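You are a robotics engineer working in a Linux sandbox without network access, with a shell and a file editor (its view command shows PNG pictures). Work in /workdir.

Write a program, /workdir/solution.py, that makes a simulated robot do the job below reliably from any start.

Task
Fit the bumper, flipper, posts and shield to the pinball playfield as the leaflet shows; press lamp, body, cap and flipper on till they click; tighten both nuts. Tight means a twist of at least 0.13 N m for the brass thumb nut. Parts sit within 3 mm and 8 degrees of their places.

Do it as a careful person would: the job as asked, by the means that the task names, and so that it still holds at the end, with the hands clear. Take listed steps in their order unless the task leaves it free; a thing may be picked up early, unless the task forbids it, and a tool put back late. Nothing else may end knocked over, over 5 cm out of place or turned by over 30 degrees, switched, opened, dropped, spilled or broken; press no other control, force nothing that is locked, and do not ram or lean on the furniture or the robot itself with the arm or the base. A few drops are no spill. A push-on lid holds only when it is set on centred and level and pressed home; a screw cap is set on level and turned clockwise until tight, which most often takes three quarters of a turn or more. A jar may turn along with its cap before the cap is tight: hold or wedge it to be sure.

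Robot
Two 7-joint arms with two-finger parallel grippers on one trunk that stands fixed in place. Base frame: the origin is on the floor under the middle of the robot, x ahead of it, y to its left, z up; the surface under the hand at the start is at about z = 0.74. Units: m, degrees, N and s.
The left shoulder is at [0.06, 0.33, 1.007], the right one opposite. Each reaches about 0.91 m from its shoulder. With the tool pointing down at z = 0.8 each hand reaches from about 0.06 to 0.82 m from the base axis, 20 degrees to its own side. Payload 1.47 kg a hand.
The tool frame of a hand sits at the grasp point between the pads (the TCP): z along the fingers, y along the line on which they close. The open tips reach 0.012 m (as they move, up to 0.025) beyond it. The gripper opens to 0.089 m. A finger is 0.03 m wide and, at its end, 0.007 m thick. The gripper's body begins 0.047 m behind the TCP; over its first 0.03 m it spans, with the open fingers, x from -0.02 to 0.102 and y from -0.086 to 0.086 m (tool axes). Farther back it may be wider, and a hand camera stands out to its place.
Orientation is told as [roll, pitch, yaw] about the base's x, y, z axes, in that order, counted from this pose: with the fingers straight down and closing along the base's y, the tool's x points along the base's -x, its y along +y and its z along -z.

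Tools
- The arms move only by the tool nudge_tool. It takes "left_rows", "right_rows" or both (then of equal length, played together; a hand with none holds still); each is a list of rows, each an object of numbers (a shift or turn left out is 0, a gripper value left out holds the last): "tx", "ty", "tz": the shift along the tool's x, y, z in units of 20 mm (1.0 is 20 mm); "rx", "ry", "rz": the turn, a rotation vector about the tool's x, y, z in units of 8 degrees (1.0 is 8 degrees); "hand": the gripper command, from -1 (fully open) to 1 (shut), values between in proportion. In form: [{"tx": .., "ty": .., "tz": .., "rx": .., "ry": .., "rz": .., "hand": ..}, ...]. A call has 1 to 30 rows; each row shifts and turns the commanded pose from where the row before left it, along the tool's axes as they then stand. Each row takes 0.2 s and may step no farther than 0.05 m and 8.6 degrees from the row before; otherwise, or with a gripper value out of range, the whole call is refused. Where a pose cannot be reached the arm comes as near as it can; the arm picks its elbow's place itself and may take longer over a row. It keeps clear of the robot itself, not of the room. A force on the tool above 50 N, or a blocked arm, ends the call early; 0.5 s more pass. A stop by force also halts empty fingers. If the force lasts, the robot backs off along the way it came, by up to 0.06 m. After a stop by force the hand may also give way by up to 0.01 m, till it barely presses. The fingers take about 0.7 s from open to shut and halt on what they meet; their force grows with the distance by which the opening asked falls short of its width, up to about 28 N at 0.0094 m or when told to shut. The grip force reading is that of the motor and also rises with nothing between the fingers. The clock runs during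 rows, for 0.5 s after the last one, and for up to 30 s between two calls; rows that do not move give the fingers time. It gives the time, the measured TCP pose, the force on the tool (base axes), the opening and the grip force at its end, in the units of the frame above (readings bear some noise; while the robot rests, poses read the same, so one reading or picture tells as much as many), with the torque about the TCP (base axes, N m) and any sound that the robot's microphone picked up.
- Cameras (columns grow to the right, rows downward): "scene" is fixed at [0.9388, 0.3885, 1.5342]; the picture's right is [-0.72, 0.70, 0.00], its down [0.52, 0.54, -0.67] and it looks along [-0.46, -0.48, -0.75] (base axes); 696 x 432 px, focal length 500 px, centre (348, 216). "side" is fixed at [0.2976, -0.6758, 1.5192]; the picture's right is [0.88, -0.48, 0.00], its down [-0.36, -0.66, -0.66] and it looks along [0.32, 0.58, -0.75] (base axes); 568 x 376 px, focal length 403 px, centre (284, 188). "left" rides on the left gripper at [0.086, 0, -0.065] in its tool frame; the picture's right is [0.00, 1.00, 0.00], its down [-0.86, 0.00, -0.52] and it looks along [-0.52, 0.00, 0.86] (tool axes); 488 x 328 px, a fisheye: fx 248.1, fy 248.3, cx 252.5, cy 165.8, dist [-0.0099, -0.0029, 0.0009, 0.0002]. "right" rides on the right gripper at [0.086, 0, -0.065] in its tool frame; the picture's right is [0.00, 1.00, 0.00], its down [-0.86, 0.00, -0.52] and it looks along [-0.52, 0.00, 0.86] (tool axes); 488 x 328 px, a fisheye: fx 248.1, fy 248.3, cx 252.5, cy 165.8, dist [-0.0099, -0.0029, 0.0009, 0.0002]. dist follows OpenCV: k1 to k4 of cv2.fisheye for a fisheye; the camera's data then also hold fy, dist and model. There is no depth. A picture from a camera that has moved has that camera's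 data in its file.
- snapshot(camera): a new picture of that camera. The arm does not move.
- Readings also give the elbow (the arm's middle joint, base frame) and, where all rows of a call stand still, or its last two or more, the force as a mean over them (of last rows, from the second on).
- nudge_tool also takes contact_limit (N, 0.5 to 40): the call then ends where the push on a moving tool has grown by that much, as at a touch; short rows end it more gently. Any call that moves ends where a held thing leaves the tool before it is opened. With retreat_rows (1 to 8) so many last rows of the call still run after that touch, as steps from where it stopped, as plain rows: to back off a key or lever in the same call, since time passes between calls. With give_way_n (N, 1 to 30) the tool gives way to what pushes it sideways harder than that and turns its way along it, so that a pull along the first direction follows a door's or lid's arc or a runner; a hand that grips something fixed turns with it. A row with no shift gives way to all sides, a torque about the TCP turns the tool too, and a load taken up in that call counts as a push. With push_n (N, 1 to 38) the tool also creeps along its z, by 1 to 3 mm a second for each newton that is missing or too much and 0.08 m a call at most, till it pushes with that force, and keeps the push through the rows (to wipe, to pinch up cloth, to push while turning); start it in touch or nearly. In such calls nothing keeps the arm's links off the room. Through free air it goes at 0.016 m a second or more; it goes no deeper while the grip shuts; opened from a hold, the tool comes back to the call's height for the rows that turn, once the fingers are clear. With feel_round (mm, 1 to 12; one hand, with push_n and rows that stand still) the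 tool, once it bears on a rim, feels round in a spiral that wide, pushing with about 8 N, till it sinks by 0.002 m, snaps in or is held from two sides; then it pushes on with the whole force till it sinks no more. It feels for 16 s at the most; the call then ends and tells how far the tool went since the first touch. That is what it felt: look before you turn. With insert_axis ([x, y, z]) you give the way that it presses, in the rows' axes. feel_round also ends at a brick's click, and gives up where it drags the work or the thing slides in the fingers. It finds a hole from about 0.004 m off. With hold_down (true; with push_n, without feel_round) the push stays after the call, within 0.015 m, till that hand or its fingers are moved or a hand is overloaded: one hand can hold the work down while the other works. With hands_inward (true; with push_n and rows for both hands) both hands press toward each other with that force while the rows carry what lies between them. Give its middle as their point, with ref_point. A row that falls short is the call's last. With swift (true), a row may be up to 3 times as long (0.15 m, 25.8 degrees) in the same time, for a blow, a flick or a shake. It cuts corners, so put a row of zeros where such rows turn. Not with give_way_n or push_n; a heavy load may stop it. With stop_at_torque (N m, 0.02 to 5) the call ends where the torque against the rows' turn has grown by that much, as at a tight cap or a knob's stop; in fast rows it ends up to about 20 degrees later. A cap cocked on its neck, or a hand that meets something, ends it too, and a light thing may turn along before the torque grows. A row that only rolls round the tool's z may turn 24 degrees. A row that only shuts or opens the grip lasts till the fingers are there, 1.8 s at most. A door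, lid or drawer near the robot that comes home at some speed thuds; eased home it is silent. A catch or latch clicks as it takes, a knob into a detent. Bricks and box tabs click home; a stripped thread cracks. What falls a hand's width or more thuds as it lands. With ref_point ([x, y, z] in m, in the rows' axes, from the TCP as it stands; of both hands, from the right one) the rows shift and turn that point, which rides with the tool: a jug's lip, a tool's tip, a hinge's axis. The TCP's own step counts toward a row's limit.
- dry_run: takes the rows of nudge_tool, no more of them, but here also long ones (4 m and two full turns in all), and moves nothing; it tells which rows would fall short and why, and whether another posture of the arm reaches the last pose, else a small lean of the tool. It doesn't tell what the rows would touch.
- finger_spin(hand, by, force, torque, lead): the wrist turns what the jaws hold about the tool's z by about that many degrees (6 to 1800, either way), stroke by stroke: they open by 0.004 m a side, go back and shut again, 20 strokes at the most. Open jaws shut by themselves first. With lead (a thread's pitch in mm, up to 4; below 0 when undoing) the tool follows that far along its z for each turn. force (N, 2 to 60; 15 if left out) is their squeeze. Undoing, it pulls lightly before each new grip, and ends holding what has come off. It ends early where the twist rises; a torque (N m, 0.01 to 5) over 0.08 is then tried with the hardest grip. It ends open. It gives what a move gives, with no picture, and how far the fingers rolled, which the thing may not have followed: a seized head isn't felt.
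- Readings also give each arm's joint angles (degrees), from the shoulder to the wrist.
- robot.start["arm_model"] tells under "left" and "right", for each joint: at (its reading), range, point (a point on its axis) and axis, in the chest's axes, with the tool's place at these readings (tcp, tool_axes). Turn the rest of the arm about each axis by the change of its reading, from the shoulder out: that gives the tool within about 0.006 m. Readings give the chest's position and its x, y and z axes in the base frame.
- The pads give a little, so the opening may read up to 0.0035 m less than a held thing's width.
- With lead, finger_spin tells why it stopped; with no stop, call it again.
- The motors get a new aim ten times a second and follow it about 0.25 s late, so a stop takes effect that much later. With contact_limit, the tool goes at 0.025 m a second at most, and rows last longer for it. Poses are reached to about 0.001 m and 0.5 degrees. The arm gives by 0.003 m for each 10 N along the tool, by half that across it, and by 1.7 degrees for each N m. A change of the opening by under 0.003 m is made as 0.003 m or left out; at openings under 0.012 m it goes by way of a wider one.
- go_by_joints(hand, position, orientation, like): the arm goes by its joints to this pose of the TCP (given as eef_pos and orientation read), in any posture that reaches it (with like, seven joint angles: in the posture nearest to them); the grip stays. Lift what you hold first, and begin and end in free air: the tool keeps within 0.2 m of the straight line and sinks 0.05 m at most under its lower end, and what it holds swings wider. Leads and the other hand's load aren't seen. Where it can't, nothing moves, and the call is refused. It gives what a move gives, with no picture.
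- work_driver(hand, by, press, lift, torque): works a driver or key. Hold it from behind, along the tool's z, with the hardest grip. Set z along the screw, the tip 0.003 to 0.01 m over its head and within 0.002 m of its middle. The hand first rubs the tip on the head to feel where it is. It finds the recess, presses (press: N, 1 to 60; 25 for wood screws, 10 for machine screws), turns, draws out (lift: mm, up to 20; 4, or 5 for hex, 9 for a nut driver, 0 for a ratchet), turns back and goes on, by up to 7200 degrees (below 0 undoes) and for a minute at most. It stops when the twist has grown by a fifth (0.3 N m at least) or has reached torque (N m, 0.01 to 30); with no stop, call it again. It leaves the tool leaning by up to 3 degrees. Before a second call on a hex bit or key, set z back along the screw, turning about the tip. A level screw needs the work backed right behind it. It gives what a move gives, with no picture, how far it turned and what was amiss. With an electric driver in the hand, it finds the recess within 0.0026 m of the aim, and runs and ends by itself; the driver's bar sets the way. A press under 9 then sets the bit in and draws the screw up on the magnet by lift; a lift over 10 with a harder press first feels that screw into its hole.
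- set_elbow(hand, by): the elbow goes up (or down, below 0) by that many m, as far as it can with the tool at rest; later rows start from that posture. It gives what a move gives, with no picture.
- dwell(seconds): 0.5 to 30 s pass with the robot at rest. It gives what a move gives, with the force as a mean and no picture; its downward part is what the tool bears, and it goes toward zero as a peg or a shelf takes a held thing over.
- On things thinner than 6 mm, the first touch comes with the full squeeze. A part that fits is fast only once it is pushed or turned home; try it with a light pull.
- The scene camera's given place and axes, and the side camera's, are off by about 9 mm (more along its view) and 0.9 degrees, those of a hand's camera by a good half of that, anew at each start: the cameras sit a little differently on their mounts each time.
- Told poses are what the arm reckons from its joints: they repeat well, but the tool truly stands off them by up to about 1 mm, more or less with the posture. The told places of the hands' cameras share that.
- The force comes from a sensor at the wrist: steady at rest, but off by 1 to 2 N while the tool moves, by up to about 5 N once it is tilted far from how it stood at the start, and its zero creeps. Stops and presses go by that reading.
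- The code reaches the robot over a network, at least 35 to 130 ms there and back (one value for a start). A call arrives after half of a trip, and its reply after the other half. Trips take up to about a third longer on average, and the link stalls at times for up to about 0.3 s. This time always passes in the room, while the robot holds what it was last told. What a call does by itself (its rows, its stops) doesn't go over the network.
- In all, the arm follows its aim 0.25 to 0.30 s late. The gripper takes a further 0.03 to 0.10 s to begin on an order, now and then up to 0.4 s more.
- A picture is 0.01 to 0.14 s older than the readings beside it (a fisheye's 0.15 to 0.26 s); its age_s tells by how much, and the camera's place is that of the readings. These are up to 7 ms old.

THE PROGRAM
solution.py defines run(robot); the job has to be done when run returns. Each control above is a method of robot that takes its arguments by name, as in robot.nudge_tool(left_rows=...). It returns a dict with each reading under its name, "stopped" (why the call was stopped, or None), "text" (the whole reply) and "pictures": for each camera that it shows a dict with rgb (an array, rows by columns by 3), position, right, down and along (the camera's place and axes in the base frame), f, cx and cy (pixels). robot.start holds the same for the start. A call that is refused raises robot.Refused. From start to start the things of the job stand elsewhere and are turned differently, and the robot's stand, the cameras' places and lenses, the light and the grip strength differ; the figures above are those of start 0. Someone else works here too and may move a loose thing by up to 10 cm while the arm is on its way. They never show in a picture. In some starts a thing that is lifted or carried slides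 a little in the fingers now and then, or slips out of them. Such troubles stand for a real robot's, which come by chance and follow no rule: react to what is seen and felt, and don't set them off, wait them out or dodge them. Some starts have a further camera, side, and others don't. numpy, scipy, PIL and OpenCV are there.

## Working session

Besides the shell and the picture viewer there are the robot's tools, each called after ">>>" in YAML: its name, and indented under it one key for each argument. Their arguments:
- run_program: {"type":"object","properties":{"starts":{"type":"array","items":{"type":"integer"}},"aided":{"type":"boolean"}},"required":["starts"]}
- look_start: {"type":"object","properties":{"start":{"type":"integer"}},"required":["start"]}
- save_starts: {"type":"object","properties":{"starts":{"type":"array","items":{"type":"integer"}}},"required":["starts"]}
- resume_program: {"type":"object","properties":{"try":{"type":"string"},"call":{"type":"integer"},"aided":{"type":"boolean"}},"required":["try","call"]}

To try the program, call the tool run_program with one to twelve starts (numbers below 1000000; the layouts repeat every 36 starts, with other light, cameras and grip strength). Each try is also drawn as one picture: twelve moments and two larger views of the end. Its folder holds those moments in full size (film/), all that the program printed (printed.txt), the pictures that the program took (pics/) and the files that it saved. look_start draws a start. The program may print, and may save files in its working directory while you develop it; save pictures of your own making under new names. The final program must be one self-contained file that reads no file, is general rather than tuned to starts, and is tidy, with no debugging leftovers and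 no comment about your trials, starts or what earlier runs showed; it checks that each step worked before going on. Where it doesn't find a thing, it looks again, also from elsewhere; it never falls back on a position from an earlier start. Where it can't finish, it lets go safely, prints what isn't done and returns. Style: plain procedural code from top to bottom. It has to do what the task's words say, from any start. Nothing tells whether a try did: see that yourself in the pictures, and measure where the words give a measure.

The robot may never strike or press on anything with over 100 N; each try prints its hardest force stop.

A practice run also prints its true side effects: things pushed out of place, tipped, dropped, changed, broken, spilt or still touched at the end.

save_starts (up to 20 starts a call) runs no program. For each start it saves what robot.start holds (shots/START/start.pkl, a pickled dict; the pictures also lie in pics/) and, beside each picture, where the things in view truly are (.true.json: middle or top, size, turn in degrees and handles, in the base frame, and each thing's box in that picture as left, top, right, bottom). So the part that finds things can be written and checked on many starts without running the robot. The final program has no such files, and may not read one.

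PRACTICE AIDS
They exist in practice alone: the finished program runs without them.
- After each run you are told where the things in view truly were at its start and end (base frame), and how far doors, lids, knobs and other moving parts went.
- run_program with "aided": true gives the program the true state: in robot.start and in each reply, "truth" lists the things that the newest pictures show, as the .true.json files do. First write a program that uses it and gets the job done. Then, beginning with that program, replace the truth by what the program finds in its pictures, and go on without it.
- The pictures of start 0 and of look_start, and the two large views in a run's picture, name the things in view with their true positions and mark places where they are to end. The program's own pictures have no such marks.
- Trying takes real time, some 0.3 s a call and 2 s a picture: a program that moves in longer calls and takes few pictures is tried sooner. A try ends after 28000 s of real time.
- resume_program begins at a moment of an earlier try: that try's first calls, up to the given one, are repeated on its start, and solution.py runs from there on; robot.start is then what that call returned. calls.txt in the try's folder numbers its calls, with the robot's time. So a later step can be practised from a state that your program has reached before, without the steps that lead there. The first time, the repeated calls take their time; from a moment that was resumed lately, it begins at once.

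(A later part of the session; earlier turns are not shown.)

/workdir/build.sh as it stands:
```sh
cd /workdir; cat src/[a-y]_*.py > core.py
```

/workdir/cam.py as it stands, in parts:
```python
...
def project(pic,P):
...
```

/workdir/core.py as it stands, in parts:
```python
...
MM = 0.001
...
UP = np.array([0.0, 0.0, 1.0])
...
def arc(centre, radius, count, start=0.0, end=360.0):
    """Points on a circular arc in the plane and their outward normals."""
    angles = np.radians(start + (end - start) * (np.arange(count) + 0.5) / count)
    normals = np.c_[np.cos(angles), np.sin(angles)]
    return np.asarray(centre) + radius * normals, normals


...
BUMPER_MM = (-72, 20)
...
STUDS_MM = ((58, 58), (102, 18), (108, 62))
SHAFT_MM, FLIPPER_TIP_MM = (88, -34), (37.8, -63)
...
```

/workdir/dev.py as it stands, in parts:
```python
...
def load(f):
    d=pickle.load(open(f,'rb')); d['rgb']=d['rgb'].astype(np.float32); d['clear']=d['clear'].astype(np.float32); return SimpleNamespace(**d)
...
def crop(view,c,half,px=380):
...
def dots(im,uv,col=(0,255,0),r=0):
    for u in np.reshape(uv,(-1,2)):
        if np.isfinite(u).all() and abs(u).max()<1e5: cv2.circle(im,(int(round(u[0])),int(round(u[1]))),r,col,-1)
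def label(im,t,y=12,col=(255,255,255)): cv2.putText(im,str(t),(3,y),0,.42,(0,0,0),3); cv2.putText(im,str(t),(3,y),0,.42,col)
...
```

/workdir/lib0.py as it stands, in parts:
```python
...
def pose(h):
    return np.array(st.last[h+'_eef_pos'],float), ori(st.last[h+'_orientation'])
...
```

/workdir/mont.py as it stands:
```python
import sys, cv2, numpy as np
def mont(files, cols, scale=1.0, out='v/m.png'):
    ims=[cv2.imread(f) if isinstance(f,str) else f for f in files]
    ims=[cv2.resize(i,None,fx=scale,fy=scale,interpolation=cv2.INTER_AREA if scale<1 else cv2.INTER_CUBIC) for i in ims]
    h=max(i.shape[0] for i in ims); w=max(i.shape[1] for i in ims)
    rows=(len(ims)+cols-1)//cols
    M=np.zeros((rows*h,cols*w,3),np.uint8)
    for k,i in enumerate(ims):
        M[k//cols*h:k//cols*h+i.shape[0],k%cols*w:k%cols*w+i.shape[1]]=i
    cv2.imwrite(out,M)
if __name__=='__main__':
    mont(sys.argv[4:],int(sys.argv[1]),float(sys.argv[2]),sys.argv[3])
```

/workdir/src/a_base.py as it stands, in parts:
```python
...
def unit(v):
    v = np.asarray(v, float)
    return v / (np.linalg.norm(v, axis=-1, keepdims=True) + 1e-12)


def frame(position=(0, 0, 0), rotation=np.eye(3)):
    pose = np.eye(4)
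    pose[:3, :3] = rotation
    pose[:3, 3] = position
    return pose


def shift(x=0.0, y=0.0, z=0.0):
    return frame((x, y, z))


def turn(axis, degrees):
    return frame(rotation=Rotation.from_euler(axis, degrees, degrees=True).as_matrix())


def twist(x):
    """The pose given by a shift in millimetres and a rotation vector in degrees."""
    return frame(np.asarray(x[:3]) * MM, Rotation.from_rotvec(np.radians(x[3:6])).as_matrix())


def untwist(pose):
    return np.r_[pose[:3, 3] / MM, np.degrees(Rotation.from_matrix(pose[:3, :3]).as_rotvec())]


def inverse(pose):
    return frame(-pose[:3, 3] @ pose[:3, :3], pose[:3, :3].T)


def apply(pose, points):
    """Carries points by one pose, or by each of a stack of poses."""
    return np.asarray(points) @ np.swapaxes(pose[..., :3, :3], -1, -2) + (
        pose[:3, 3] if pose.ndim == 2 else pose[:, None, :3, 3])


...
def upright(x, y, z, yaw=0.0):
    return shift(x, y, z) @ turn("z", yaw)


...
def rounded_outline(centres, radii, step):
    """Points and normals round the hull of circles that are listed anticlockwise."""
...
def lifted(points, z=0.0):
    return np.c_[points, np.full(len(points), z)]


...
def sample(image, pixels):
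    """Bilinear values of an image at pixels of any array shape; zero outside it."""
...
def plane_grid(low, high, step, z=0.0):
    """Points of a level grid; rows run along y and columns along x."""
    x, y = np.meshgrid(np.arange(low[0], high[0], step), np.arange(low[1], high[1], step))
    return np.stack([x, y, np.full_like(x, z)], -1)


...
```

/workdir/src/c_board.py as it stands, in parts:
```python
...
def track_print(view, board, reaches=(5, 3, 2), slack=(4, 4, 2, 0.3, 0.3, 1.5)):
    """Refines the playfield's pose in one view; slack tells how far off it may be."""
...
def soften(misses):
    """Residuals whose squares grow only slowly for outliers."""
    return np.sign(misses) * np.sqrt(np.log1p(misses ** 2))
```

View /workdir/v/m.png

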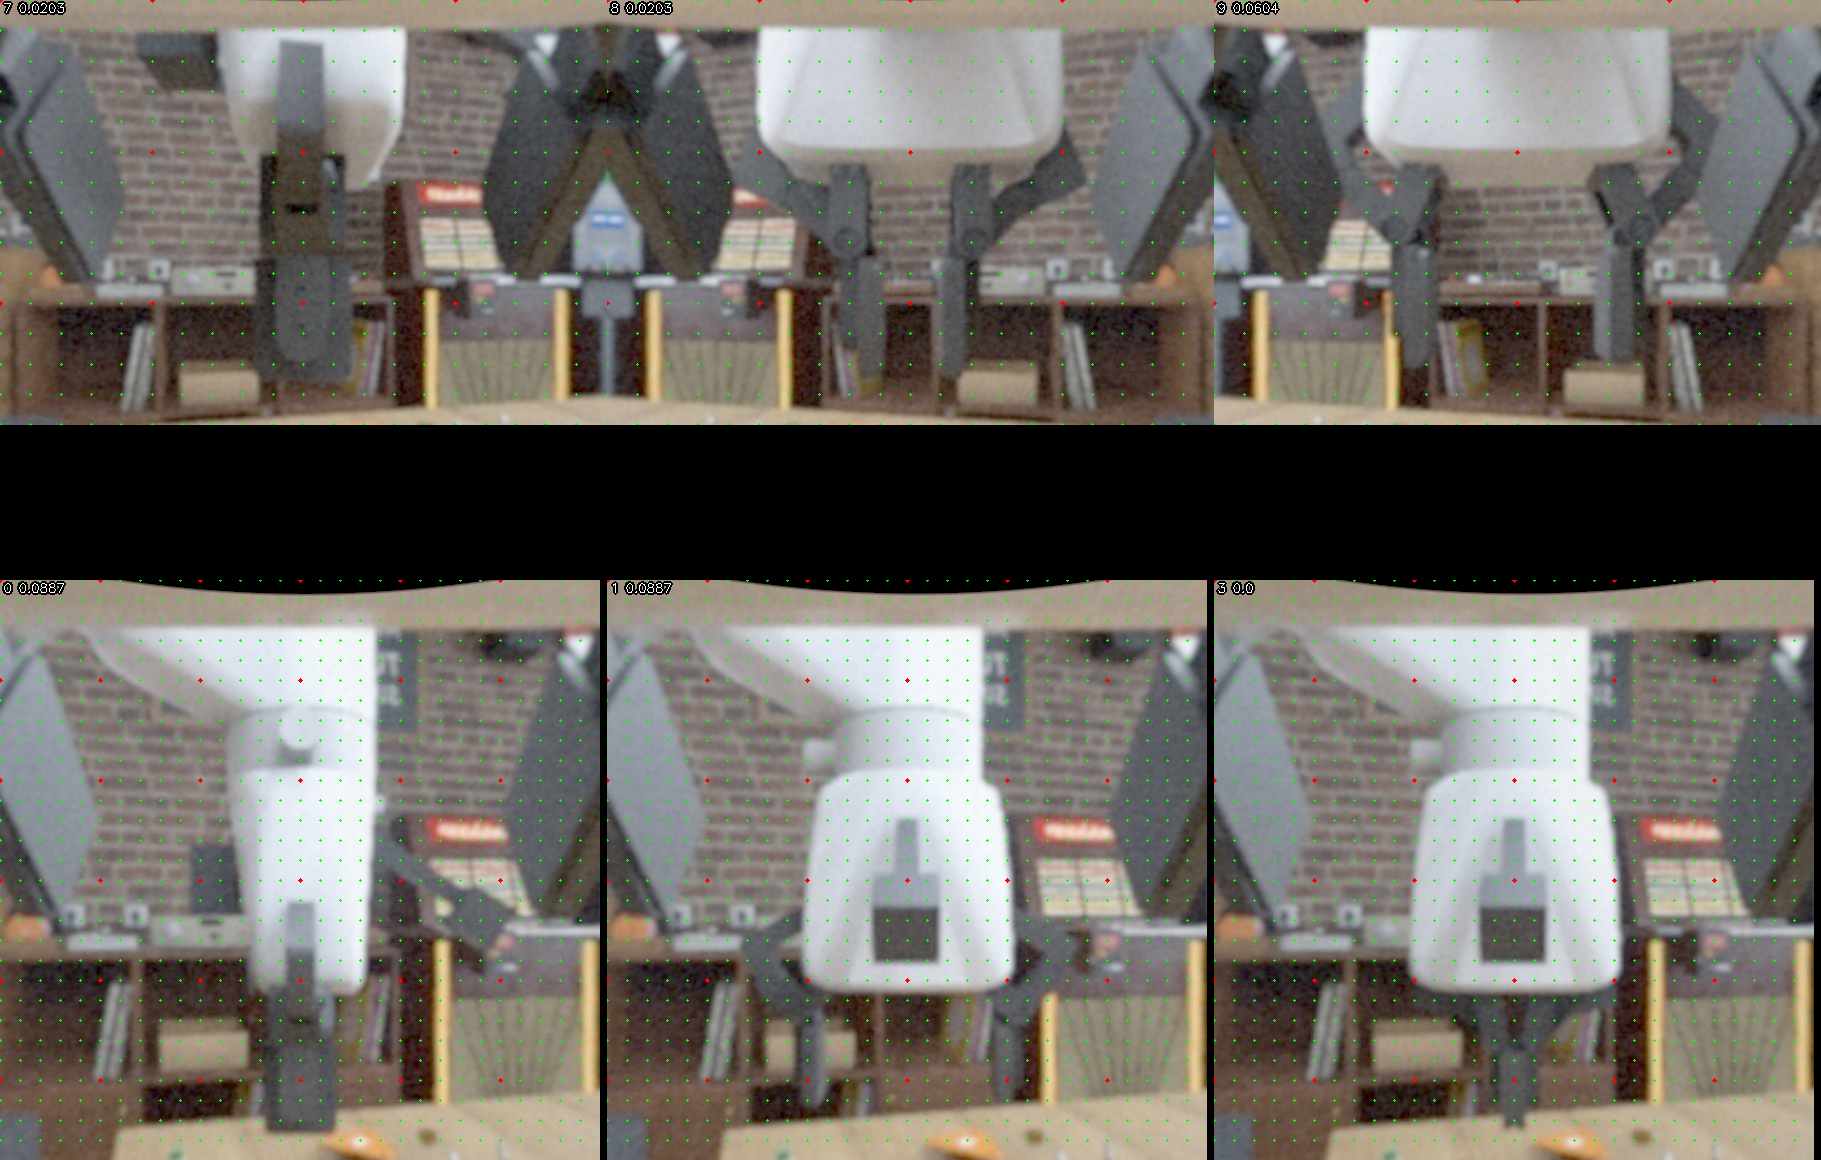

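```bash
cd /workdir && cat >> dev.py <<'E'
def elevation(v,T,lo=(-0.02,-0.005),hi=(0.02,0.055),step=0.00015,gamma=0.7,tick=0.005):
    "picture laid on the vertical plane through T's z axis facing the camera"
    c=apply(inverse(T),v.pose[:3,3]); r=unit(np.cross(UP,c))
    g=plane_grid(lo,hi,step)[::-1]; P=g[...,:1]*r+g[...,1:2]*UP
    im=cv2.remap(v.rgb,project(v,apply(T,P)).astype(np.float32),None,cv2.INTER_CUBIC).clip(0,255); im=(255*(im/255)**gamma).astype(np.uint8)[...,::-1].copy()
    for x in np.arange(np.ceil(lo[0]/tick-1e-6)*tick,hi[0],tick):
        for y in np.arange(np.ceil(lo[1]/tick-1e-6)*tick,hi[1],tick):
            big=abs(round(x/tick))%2==0 and abs(round(y/tick))%2==0
            dots(im,[((x-lo[0])/step,len(g)-1-(y-lo[1])/step)],(0,0,255) if big else (0,255,0),1 if big else 0)
    label(im,f'el {np.degrees(np.arctan2(c[2]-0.02,np.hypot(*c[:2]))):.0f} d {np.linalg.norm(c):.2f}')
    return im
E
cat > t15.py <<'E'
from dev import *
import glob
rows={k:[] for k in range(5)}
for r,b in (('007_start12',None),('007_start11',None),('007_start3',None)):
    line=[l for l in open(f'runs/{r}/printed.txt') if 'board [' in l][-1]
    b=twist(np.array(line.split('board [')[1].split(']')[0].split(),float))
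    for f in sorted(glob.glob(f'runs/{r}/cal_*.pkl'))+glob.glob(f'runs/{r}/f_0.pkl'):
        v=load(f)
        for k,p in enumerate((BUMPER_MM,SHAFT_MM)+STUDS_MM):
            T=b@shift(*np.array(p)*MM); c=apply(inverse(T),v.pose[:3,3]); el=np.arctan2(c[2]-0.02,np.hypot(*c[:2]))
            if sample(v.clear,project(v,apply(T,[[0,0,0],[0,0,0.04]]))).min()>0.5:
                rows[k].append((np.linalg.norm(c)/np.cos(el),elevation(v,T)))
mont([im for k in rows for _,im in sorted(rows[k],key=lambda a:a[0])[:4]],8,scale=0.9)
E
python3 t15.py
```

```text
(no output)
```

View /workdir/v/m.png

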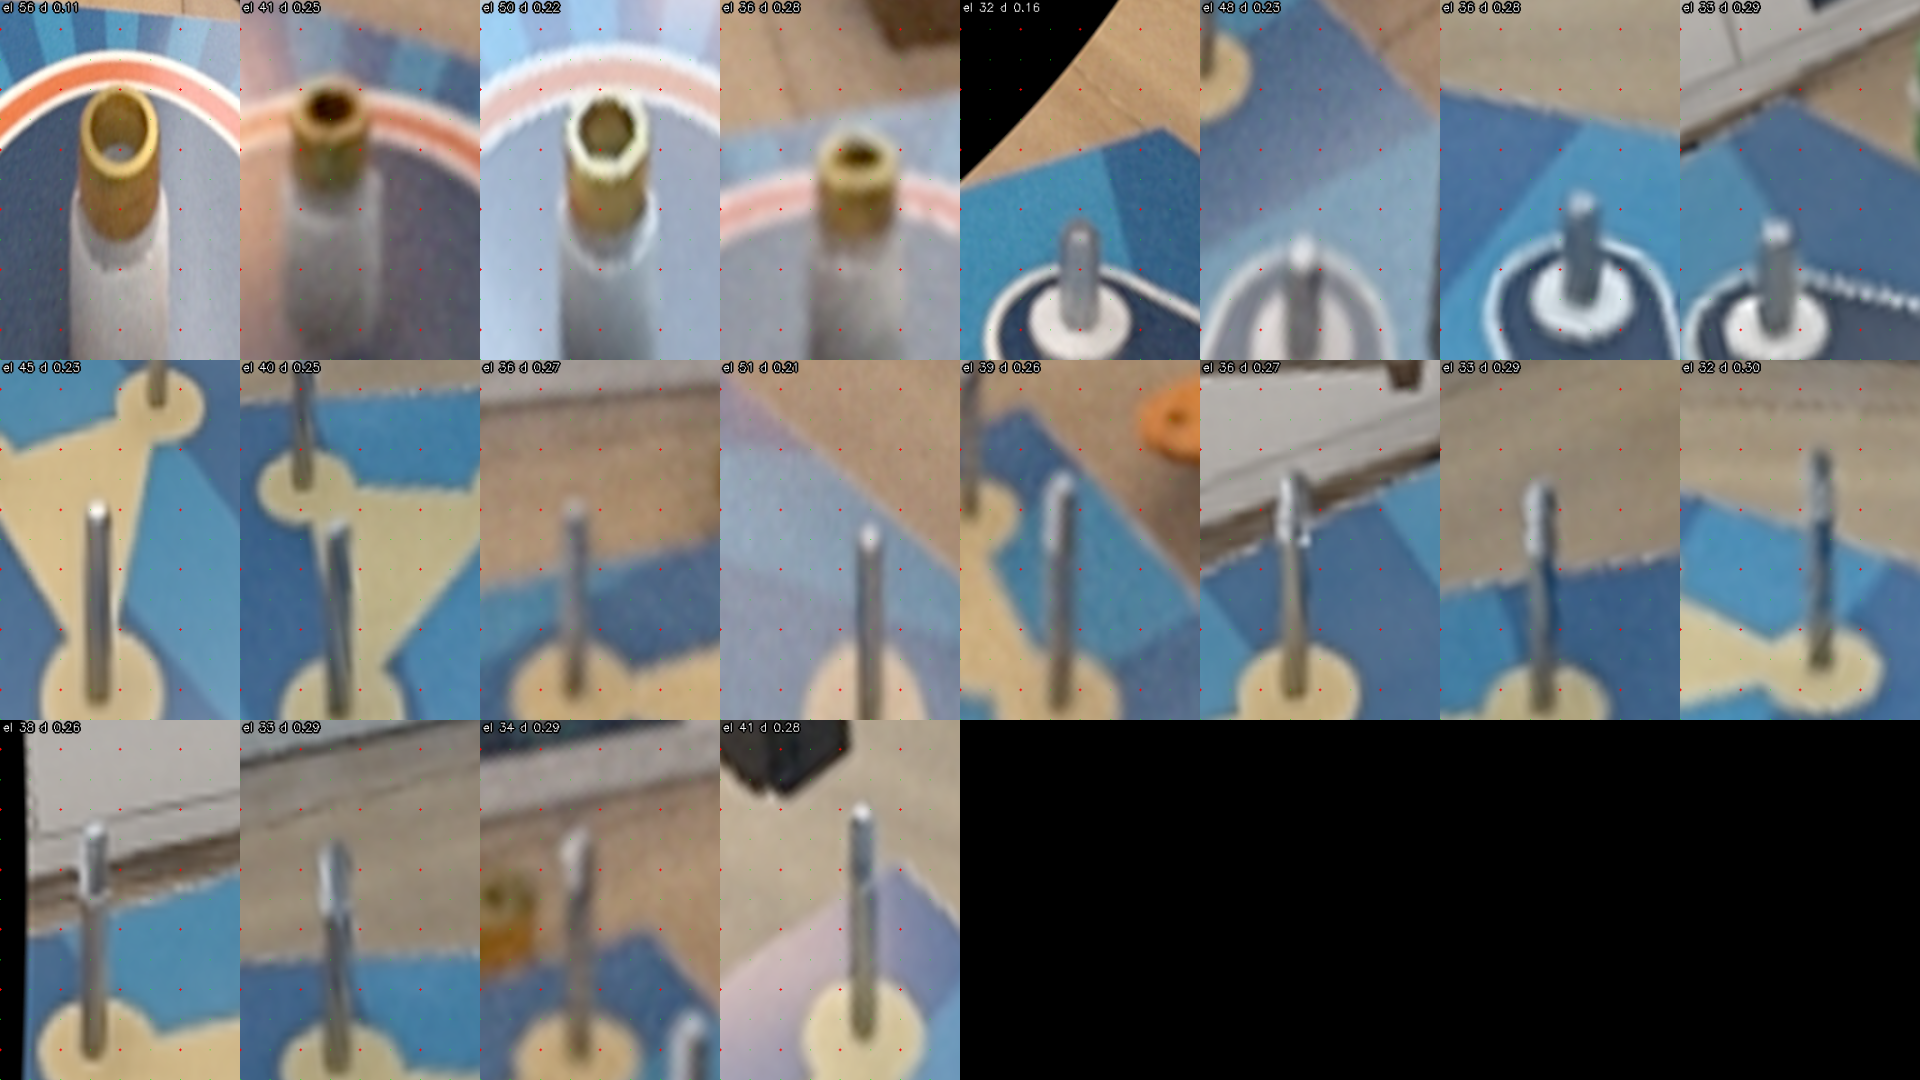

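```bash
cd /workdir && cat > t15.py <<'E'
from dev import *
import glob
rows={k:[] for k in range(5)}
for r in ('007_start12','007_start11','007_start3'):
    line=[l for l in open(f'runs/{r}/printed.txt') if 'board [' in l][-1]
    b0=twist(np.array(line.split('board [')[1].split(']')[0].split(),float))
    m=twist(np.array(line.split('mount [')[1].split(']')[0].split(),float))
    for f in sorted(glob.glob(f'runs/{r}/cal_*.pkl'))+glob.glob(f'runs/{r}/f_0.pkl'):
        v=load(f); v.pose=v.told@m
        b=track_print(v,b0,slack=(1,1,0.5,0.1,0.1,0.2)).pose; print(untwist(inverse(b0)@b))
        for k,p in enumerate((BUMPER_MM,SHAFT_MM)+STUDS_MM):
            T=b@shift(*np.array(p)*MM); c=apply(inverse(T),v.pose[:3,3]); el=np.arctan2(c[2]-0.02,np.hypot(*c[:2]))
            if sample(v.clear,project(v,apply(T,[[0,0,0],[0,0,0.04]]))).min()>0.5:
                im=elevation(v,T,step=0.000133); im[:,150,2]=255
                rows[k].append((np.linalg.norm(c)/np.cos(el),im[:,30:-30]))
mont([im for k in rows for _,im in sorted(rows[k],key=lambda a:a[0])[:4]],8)
E
python3 t15.py | tail -8
```

```text
[ 0.041  0.007 -0.076  0.053  0.106  0.005]
[ 0.032  0.054  0.165  0.026  0.037 -0.025]
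[ 0.104 -0.123  0.264 -0.017  0.029  0.001]
[-0.108  0.246 -0.216 -0.06  -0.058  0.003]
[-0.012  0.1   -0.069 -0.028 -0.002  0.055]
[-0.124 -0.106 -0.099 -0.015 -0.002 -0.001]
[ 0.326 -0.027 -0.034  0.042  0.091 -0.024]
[-0.231 -0.031  0.221  0.037  0.057 -0.02 ]
```

View /workdir/v/m.png

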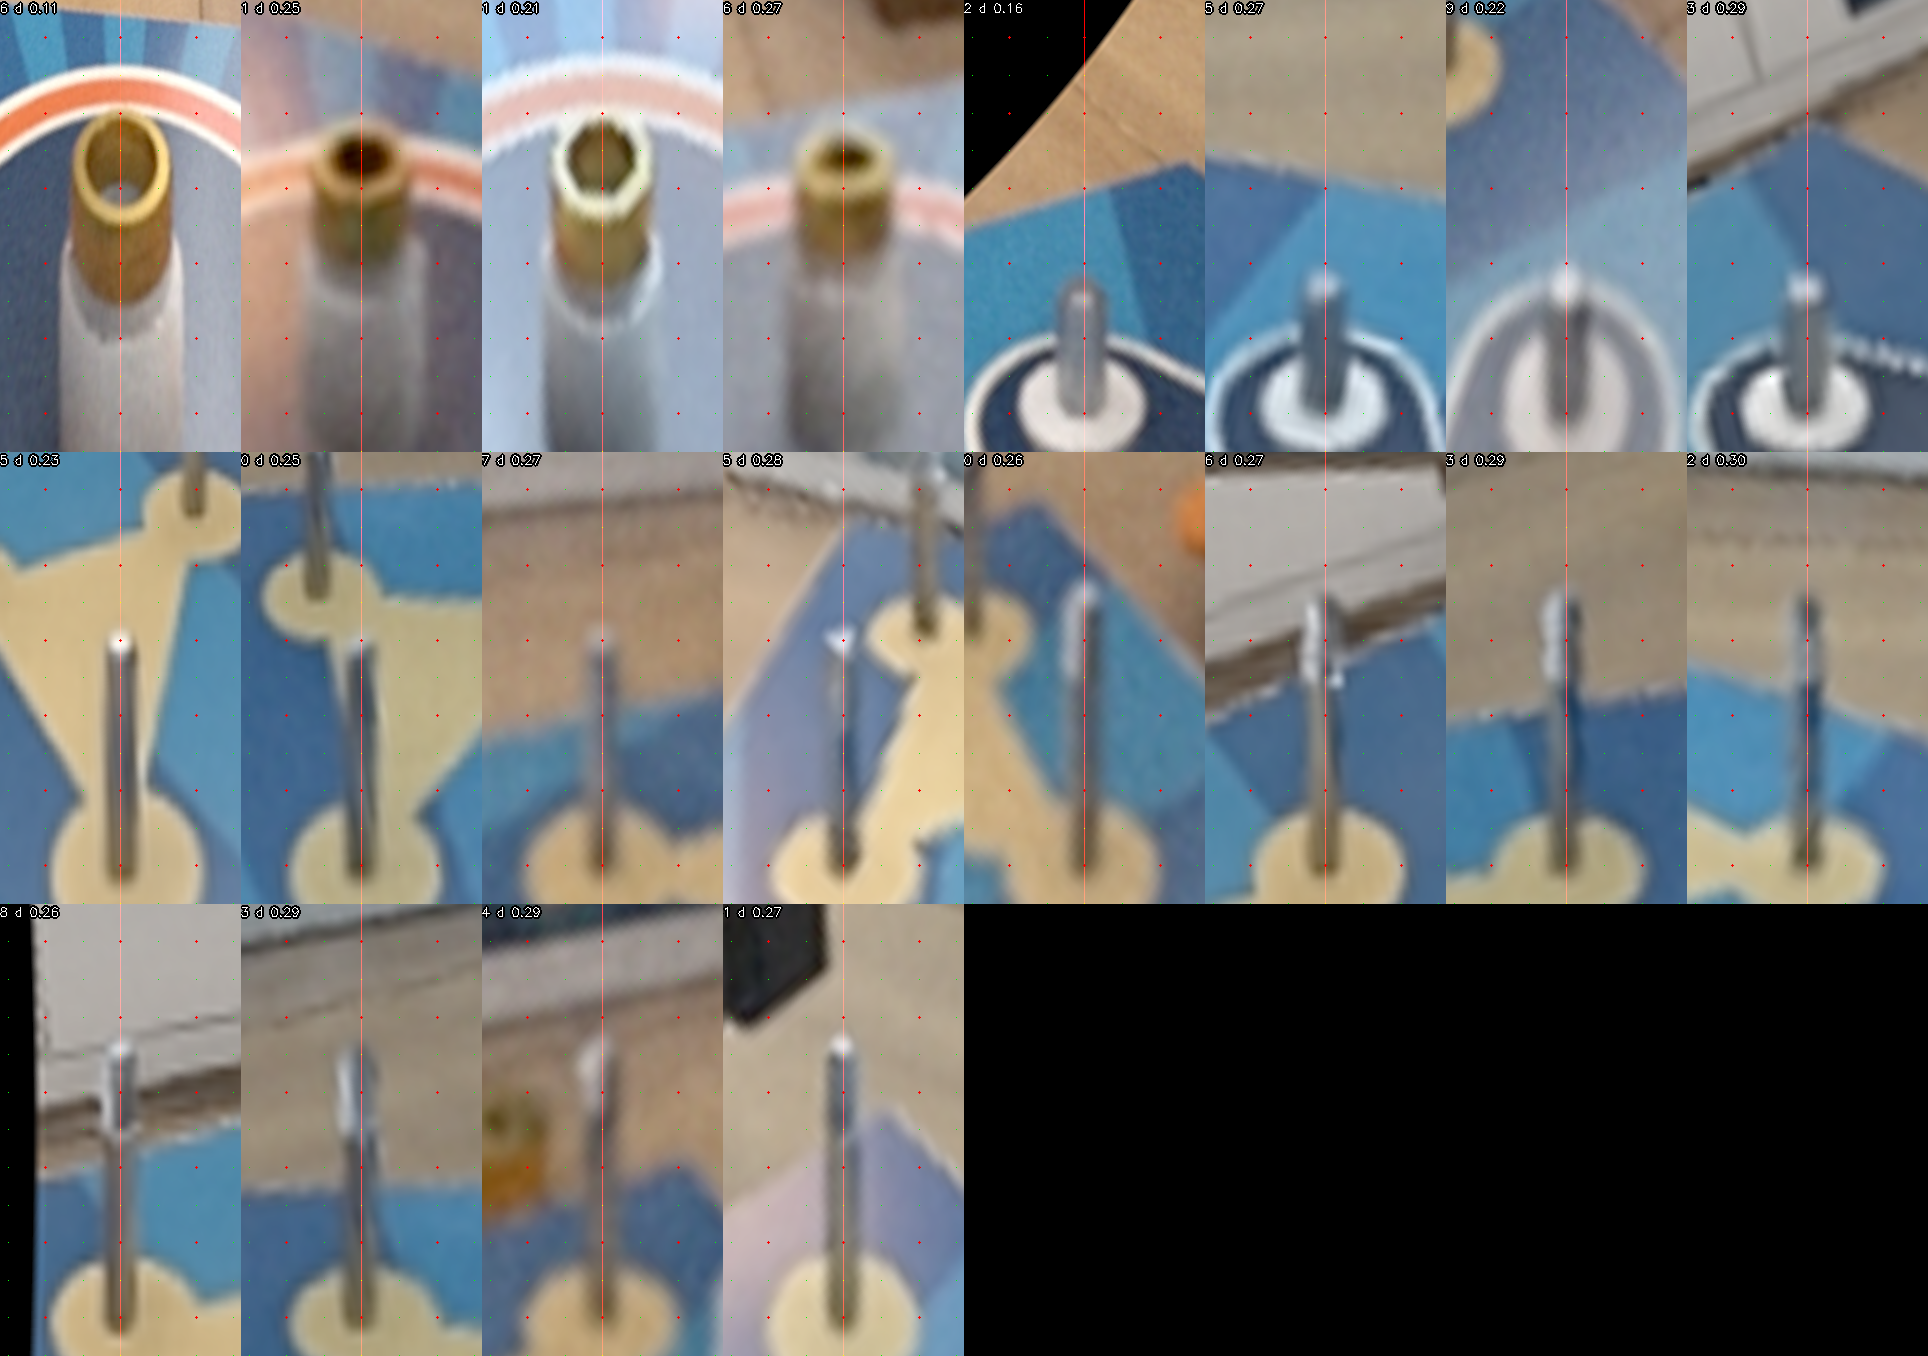

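```bash
cd /workdir && for r in runs/006*; do echo $r; ls $r | grep -c p_ ; done; ls runs/006_start0 | grep p_ | tr '\n' ' '; cat > t16.py <<'E'
from dev import *
import glob
ims=[]
for k in 'spring lamp post nut yellow body cap flipper shield'.split():
    fs=sorted(glob.glob(f'runs/006_start0/p_{k}_*.pkl'))
    for f in (fs+[None]*4)[:4]:
        if f is None: ims.append(np.zeros((5,5,3),np.uint8)); continue
        v=load(f); t=v.truth; im,pr=crop(v,t['centre'],max(t['size'])*0.7,240); label(im,f.split('p_',1)[1]); ims.append(im)
    print(t)
mont(ims,8)
E
python3 t16.py
```

```text
runs/006_start0
37
runs/006_start11
7
runs/006_start21
7
runs/006_start3
7
p_body_0.pkl p_body_1.pkl p_body_2.pkl p_cap_0.pkl p_cap_1.pkl p_cap_2.pkl p_flipper_1.pkl p_flipper_2.pkl p_lamp_0.pkl p_lamp_1.pkl p_lamp_2.pkl p_nut_0.pkl p_nut_1.pkl p_nut_2.pkl p_post_0.pkl p_post_1.pkl p_post_2.pkl p_ring_0.pkl p_ring_1.pkl p_ring_2.pkl p_ring_3.pkl p_ring_4.pkl p_ring_5.pkl p_ring_6.pkl p_shield_0.pkl p_shield_1.pkl p_shield_2.pkl p_spring_0.pkl p_spring_1.pkl p_spring_2.pkl p_spring_3.pkl p_spring_4.pkl p_spring_5.pkl p_spring_6.pkl p_yellow_0.pkl p_yellow_1.pkl p_yellow_2.pkl {'name': 'skirt spring', 'centre': [0.458, 0.057, 0.744], 'size': [0.021, 0.022, 0.009], 'yaw': 70.0, 'tilt': 0, 'foot_top_z': [0.74, 0.749]}
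{'name': 'orange bumper lamp', 'centre': [0.59, 0.273, 0.746], 'size': [0.013, 0.013, 0.026], 'yaw': -146.0, 'tilt': 90, 'foot_top_z': [0.74, 0.753]}
{'name': 'green star post', 'centre': [0.446, -0.198, 0.752], 'size': [0.015, 0.016, 0.024], 'yaw': -137.0, 'tilt': 0, 'foot_top_z': [0.74, 0.764]}
{'name': 'brass thumb nut', 'centre': [0.512, -0.453, 0.746], 'size': [0.019, 0.02, 0.013], 'yaw': -28.0, 'tilt': 0, 'foot_top_z': [0.74, 0.753]}
{'name': 'yellow bumper skirt', 'centre': [0.518, 0.284, 0.748], 'size': [0.053, 0.054, 0.017], 'yaw': 152.0, 'tilt': 0, 'foot_top_z': [0.74, 0.757]}
{'name': 'white bumper body', 'centre': [0.511, 0.175, 0.755], 'size': [0.047, 0.048, 0.031], 'yaw': 91.0, 'tilt': 0, 'foot_top_z': [0.74, 0.771]}
{'name': 'red bumper cap', 'centre': [0.483, -0.049, 0.75], 'size': [0.056, 0.056, 0.02], 'yaw': 17.0, 'tilt': 0, 'foot_top_z': [0.74, 0.76]}
{'name': 'flipper bat', 'centre': [0.424, -0.303, 0.751], 'size': [0.069, 0.047, 0.022], 'yaw': -8.0, 'tilt': 0, 'foot_top_z': [0.74, 0.762]}
{'name': 'orange slingshot shield', 'centre': [0.592, -0.301, 0.759], 'size': [0.068, 0.062, 0.003], 'yaw': -91.0, 'tilt': 0, 'foot_top_z': [0.758, 0.761]}
```

View /workdir/v/m.png

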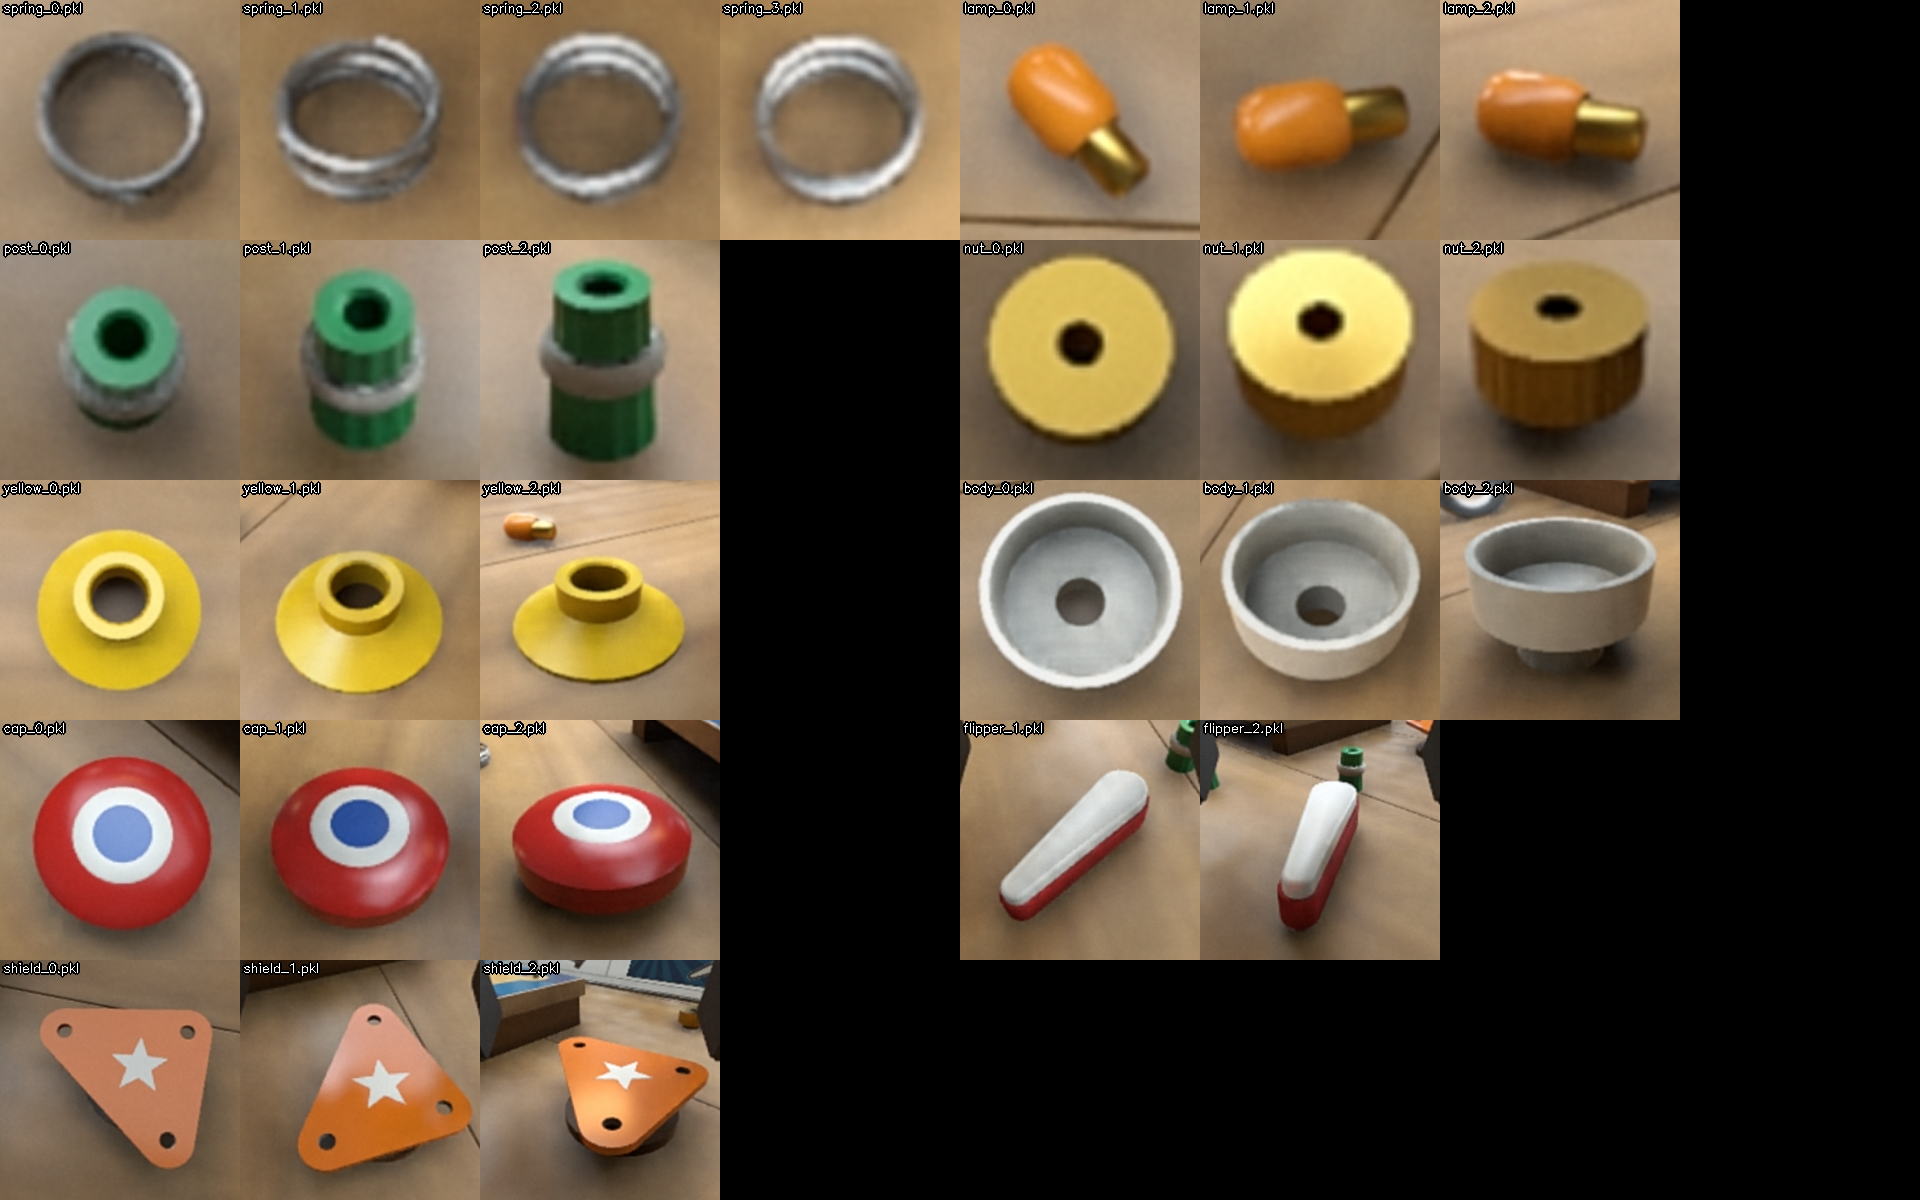

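```bash
cd /workdir && cat > src/e_shapes.py <<'E'


# ---------------------------------------------------------------- the shapes of the parts

FLIPPER_LENGTH_MM = 58
LEG_MM = 33
RING_HEIGHT_MM = 44
HOLES_MM = np.array(STUDS_MM) - np.mean(STUDS_MM, 0)


def loft(outline, *profile):
    """A surface swept round an outline, as facets and the edges between them.

    The profile lists (offset, height) in millimetres with the outside to its right;
    an offset of None is the outline's middle, and a word names the paint from there on.
    """
    points, normals = outline
    hoops, paints, paint = [], [], None
    for item in profile:
        if isinstance(item, str):
            paint = item
            continue
        hoop = lifted(0 * points + points.mean(0) if item[0] is None else points + item[0] * normals, item[1])
        count = int(np.linalg.norm(hoop - hoops[-1], axis=1).max() / 3) + 1 if hoops else 0
        hoops += list(np.linspace(hoops[-1], hoop, count + 1)[1:]) if hoops else [hoop]
        paints += [paint] * count
    corners = np.array(hoops) * MM
    round_steps = np.roll(corners, -1, 1) - corners
    middles = corners + round_steps / 2
    widths, lengths = (round_steps[1:] + round_steps[:-1]) / 2, np.diff(middles, axis=0)
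    facing = unit(np.cross(widths, lengths)).reshape(-1, 3)
    paints = np.repeat(paints, len(points))
    index = np.arange(len(facing)).reshape(-1, len(points))
    pairs = np.r_[np.c_[index[:-1].ravel(), index[1:].ravel()], np.c_[np.roll(index, 1, 1).ravel(), index.ravel()]]
    first, second = pairs.T
    return SimpleNamespace(
        centres=((middles[1:] + middles[:-1]) / 2).reshape(-1, 3), normals=facing, paints=paints,
        widths=widths.reshape(-1, 3), lengths=lengths.reshape(-1, 3),
        points=np.r_[middles[1:-1], (corners[1:] + corners[:-1]) / 2].reshape(-1, 3),
        tangents=np.r_[round_steps[1:-1], np.diff(corners, axis=0)].reshape(-1, 3), sides=facing[pairs],
        sharp=((facing[first] * facing[second]).sum(1) < 0.72) | (paints[first] != paints[second]))


def lathe(count, *profile, at=(0, 0)):
    return loft(arc(at, 0, count), *profile)


def joined(*shapes):
    return SimpleNamespace(**{key: np.concatenate([vars(shape)[key] for shape in shapes]) for key in vars(shapes[0])})


def ring_shape():
    top = RING_HEIGHT_MM
    pieces = [lathe(48, "steel", (17, 37), (17, 35.5), (28, 41), (28, top), (26, top), (17, 38), (17, 37))]
    for x in (-LEG_MM, LEG_MM):
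        ear = np.array([(4, 4), (-5, 4), (-5, -4), (4, -4)]) * np.sign(x) + (x, 0)
        pieces.append(loft(rounded_outline(ear, (0.1,) * 4, 3), "steel", (None, 41), (0, 41), (0, top), (None, top)))
        pieces.append(lathe(10, "steel", (0, 0), (1.2, 0.4), (2, 2), (2, 41), at=(x, 0)))
    return joined(*pieces)


def shield_shape():
    plate = loft(rounded_outline(HOLES_MM, (9, 9, 9), 2.5), "orange", (None, 0), (0, 0), (0, 3), (None, 3))
    holes = [lathe(14, "orange", (3.5, 3), (3, 3), "dark", (3, 0), at=hole) for hole in HOLES_MM]
    return joined(plate, *holes)


SHAPES = {
    "spring": lathe(32, "steel", (9, 4), (9, 0.9), (9.3, 0.3), (9.9, 0), (10.5, 0.3), (10.8, 0.9),
                    (10.8, 8.1), (10.5, 8.7), (9.9, 9), (9.3, 8.7), (9, 8.1), (9, 4)),
    "skirt": lathe(48, "yellow", (25, 0), (27, 0), (27, 1), (13, 10), (13, 17), (8.6, 17), (8.6, 10), (13, 10)),
    "ring": ring_shape(),
    "lamp": lathe(20, "brass", (0, 0), (3, 0), (4, 1), (4, 9), "orange", (5, 9), (6.5, 17), (6.5, 21),
                  (5.6, 23.6), (3.6, 25.4), (0, 26)),
    "body": lathe(48, "white", (8.5, 0), (12, 0), (12, 14), (24, 14), (24, 31), (21.5, 31), (21.5, 17),
                  (7.2, 17), (7.2, 12)),
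    "cap": lathe(48, "red", (24, 0), (28, 0), (28, 11), (24, 16), (15, 20), "white", (9, 20), "blue", (0, 20)),
    "flipper": loft(rounded_outline(((0, 0), (FLIPPER_LENGTH_MM, 0)), (11, 5.5), 2.5), "white", (None, 0), (0, 0),
                    (0, 4), "red", (1.5, 4), (1.5, 15), (0, 15), "white", (0, 19.5), (-0.7, 21.3), (-2.5, 22), (None, 22)),
    "post": lathe(24, "green", (3, 0), (7.6, 0), (7, 12), "grey", (8.1, 12.6), (8.6, 14), (8.1, 15.4), (6.7, 16),
                  "green", (6.5, 24), (3, 24), "dark", (3, 20)),
    "shield": shield_shape(),
    "nut": lathe(32, "brass", (2.3, 0), (6, 0), (6, 4), (10, 4), (10, 13), (2.3, 13), "dark", (2.3, 10)),
}


def seen_edges(shape, eye):
    """Which edges of a shape show as outline or crease from a point in the shape's frame."""
    rays = unit(eye - shape.points)
    front = np.einsum("esk,ek->es", shape.sides, rays) > 0
    chosen = np.flatnonzero((front[:, 0] != front[:, 1]) | (shape.sharp & front.any(1)))
    return chosen[~hidden(shape, shape.points[chosen], eye)]


def hidden(shape, points, eye):
    """Which points the shape covers as seen from the eye."""
    facets = ((eye - shape.centres) * shape.normals).sum(1) > 0
    centres, normals = shape.centres[facets], shape.normals[facets]
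    rays = unit(eye - points)
    depth = ((centres * normals).sum(1) - points @ normals.T) / np.maximum(rays @ normals.T, 1e-6)
    hit = depth > 1.5 * MM
    for side in (shape.widths[facets], shape.lengths[facets]):
        hit &= abs(points @ side.T + depth * (rays @ side.T) - (centres * side).sum(1)) < 0.49 * (side ** 2).sum(1)
    return hit.any(1)


def outline_in(view, shape, pose):
    """The edges of a placed shape in a view: points in the shape's frame, pixels, directions and weights."""
    chosen = seen_edges(shape, apply(inverse(pose), view.pose[:3, 3]))
    points = shape.points[chosen]
    pixels = project(view, apply(pose, points))
    runs = project(view, apply(pose, points + shape.tangents[chosen])) - pixels
    return points, pixels, unit(runs), np.linalg.norm(runs, axis=1)


# ---------------------------------------------------------------- fitting shapes to pictures

def grain(view):
    """For each pixel the doubled angle of its edge, as a vector that fades where there is only noise."""
    if not hasattr(view, "grain"):
        smooth = cv2.GaussianBlur(view.rgb, (0, 0), 0.7)
        dx, dy = (cv2.Scharr(smooth, -1, i, 1 - i, scale=1 / 32) for i in (1, 0))
        xx, xy, yy = (dx * dx).sum(-1), (dx * dy).sum(-1), (dy * dy).sum(-1)
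        floor = 15 + 4 * np.median((xx + yy)[view.clear > 0])
        view.grain = np.dstack([yy - xx, -2 * xy]) * (view.clear / (xx + yy + floor))[..., None]
    return view.grain


def edge_scores(view, shape, pose, offsets=np.zeros((1, 3))):
    """How well the picture's edges follow the shape's, for each of some shifts of it; 1 is best."""
    points, _, along, weights = outline_in(view, shape, pose)
    doubled = np.c_[along[:, 0] ** 2 - along[:, 1] ** 2, 2 * along.prod(1)] * (weights / weights.sum())[:, None]
    return np.einsum("nek,ek->n", sample(grain(view), project(view, apply(pose, points) + offsets[:, None])), doubled)


def search_shape(views, shape, poses, span, step):
    """The best level shift of each of some poses, as (score, pose) with the best first."""
    offsets = plane_grid((-span, -span), (span + step / 2,) * 2, step).reshape(-1, 3)
    offsets = offsets[np.linalg.norm(offsets, axis=1) <= span + step / 2]
    found = []
    for pose in poses:
        scores = np.mean([edge_scores(view, shape, pose, offsets) for view in views], 0)
        found.append((scores.max(), frame(offsets[scores.argmax()]) @ pose))
    return sorted(found, key=lambda item: -item[0])


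def find_shape_edges(view, shape, pose, reach):
    """The picture's edges next to those of the placed shape."""
    points, pixels, along, weights = outline_in(view, shape, pose)
    across = along[:, ::-1] * (-1, 1)
    offsets = np.arange(-reach - 2, reach + 2.01, 0.25)
    line = pixels[:, None] + offsets[:, None] * across[:, None]
    colours = sample(view.rgb, line[:, :, None] + np.arange(-1, 2)[:, None] * along[:, None, None]).mean(2)
    response = np.linalg.norm(4 * gaussian_filter1d(colours, 2.4, axis=1, order=1), axis=2)[:, 8:-8]
    offsets = offsets[9:-9]
    before, top, after = response[:, :-2], response[:, 1:-1], response[:, 2:]
    appeal = (top >= before) * (top >= after) * top / (top + 15) / (1 + (offsets / reach) ** 2 * 3)
    best = np.arange(len(points)), appeal.argmax(1)
    offset = offsets[best[1]] + 0.125 * (before - after)[best] / np.minimum((before - 2 * top + after)[best], -1e-6)
    trust = (appeal[best] > 0) * top[best] ** 2 / (top[best] ** 2 + 100) * (sample(view.clear, line).min(1) > 0.9)
    return points, pixels + offset[:, None] * across, across, np.sqrt(trust * np.minimum(weights, 4) / 4)


def fit_shape(views, shape, pose, slack, about=None, reaches=(3, 2, 1.5)):
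    """Refines a pose; slack tells how far it may be off along and round the axes of the frame about."""
    about = frame(pose[:3, 3]) if about is None else about
    local = inverse(about) @ pose
    x = np.zeros(6)
    for reach in reaches:
        edges = [find_shape_edges(view, shape, about @ twist(x) @ local, reach) for view in views]

        def costs(x):
            moved = about @ twist(x) @ local
            terms = [x / slack]
            for view, (points, pixels, across, weights) in zip(views, edges):
                misses = ((project(view, apply(moved, points)) - pixels) * across).sum(1)
                terms.append(weights * soften(misses * 3 / reach))
            return np.concatenate(terms)

        x = least_squares(costs, x, method="lm", max_nfev=70).x
    pose = about @ twist(x) @ local
    return np.mean([edge_scores(view, shape, pose)[0] for view in views]), pose
E
./build.sh; cat >> dev.py <<'E'
def overlay(v,shape,pose,px=320,half=None,text=None):
    c=apply(pose,(shape.centres.max(0)+shape.centres.min(0))/2); half=half or np.linalg.norm(np.ptp(shape.centres,axis=0))*0.5
    im,pr=crop(v,c,half,px); pts=outline_in(v,shape,pose)[0]; dots(im,pr(apply(pose,pts)),(255,0,255),1)
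    if text is not None: label(im,text)
    return im
E
cat > t17.py <<'E'
from dev import *
import glob
ims=[]
for k in sys.argv[1:]:
    vs=[load(f) for f in sorted(glob.glob(f'runs/006_start0/p_{k.replace("skirt","yellow")}_*.pkl'))]
    t=vs[0].truth; c=t['centre']; S=SHAPES[k]; t0=time.time()
    if k=='lamp': ps=[upright(*c[:2],0.7462,a)@turn('y',88)@shift(z=-0.013) for a in range(0,360,15)]
    elif k=='flipper': ps=[upright(*c[:2],0.74,a)@shift(-0.026) for a in range(0,360,6)]
    elif k=='shield': ps=[upright(*c[:2],0.758,a) for a in range(0,360,6)]
    else: ps=[upright(*c[:2],0.74)]
    s,p=search_shape(vs,S,ps,0.012 if k=='shield' else 0.004,0.001)[0]; t1=time.time()
    s2,p2=fit_shape(vs,S,p,(5,5,2,5 if k=='lamp' else .3,5 if k=='lamp' else .3,20))
    print(k,round(s,2),round(s2,2),untwist(p2),p2[:3,2],round(t1-t0,2),round(time.time()-t1,2))
    for v in vs[:3]:
        s3,p3=fit_shape([v],S,p2,(5,5,0.05,.05,.05,20)); print('    ',round(s3,2),(p3[:3,3]-p2[:3,3])*1000)
        ims.append(overlay(v,S,p3,480,text=k))
mont(ims,4)
E
python3 t17.py spring skirt lamp body
```

```text
spring 0.69 0.7 [458.135  56.636 739.616   0.146  -0.056  -9.446] [-0.001 -0.002  1.   ] 0.09 0.11
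     0.75 [ 0.117 -0.032 -0.   ]
     0.71 [-0.066 -0.019 -0.   ]
     0.72 [ 0.014  0.16  -0.   ]
skirt 0.85 0.87 [518.104 284.464 740.11   -0.612  -0.691   0.203] [-0.012  0.011  1.   ] 0.04 0.22
     0.92 [-0.231 -0.164  0.055]
     0.86 [0.153 0.05  0.019]
     0.82 [-0.079  0.04  -0.005]
lamp 0.56 0.6 [579.035 266.267 746.6   -25.773  89.546  25.393] [ 0.843  0.537 -0.038] 0.08 0.04
     0.64 [ 0.194 -0.096 -0.006]
     0.7 [-0.228  0.173 -0.006]
     0.44 [-0.042  0.052 -0.003]
body 0.75 0.76 [511.003 175.096 740.111  -0.188  -0.177   0.292] [-0.003  0.003  1.   ] 0.11 0.25
     0.88 [-0.002 -0.175  0.095]
     0.76 [-0.023  0.215  0.05 ]
     0.64 [-0.105  0.142  0.025]
```

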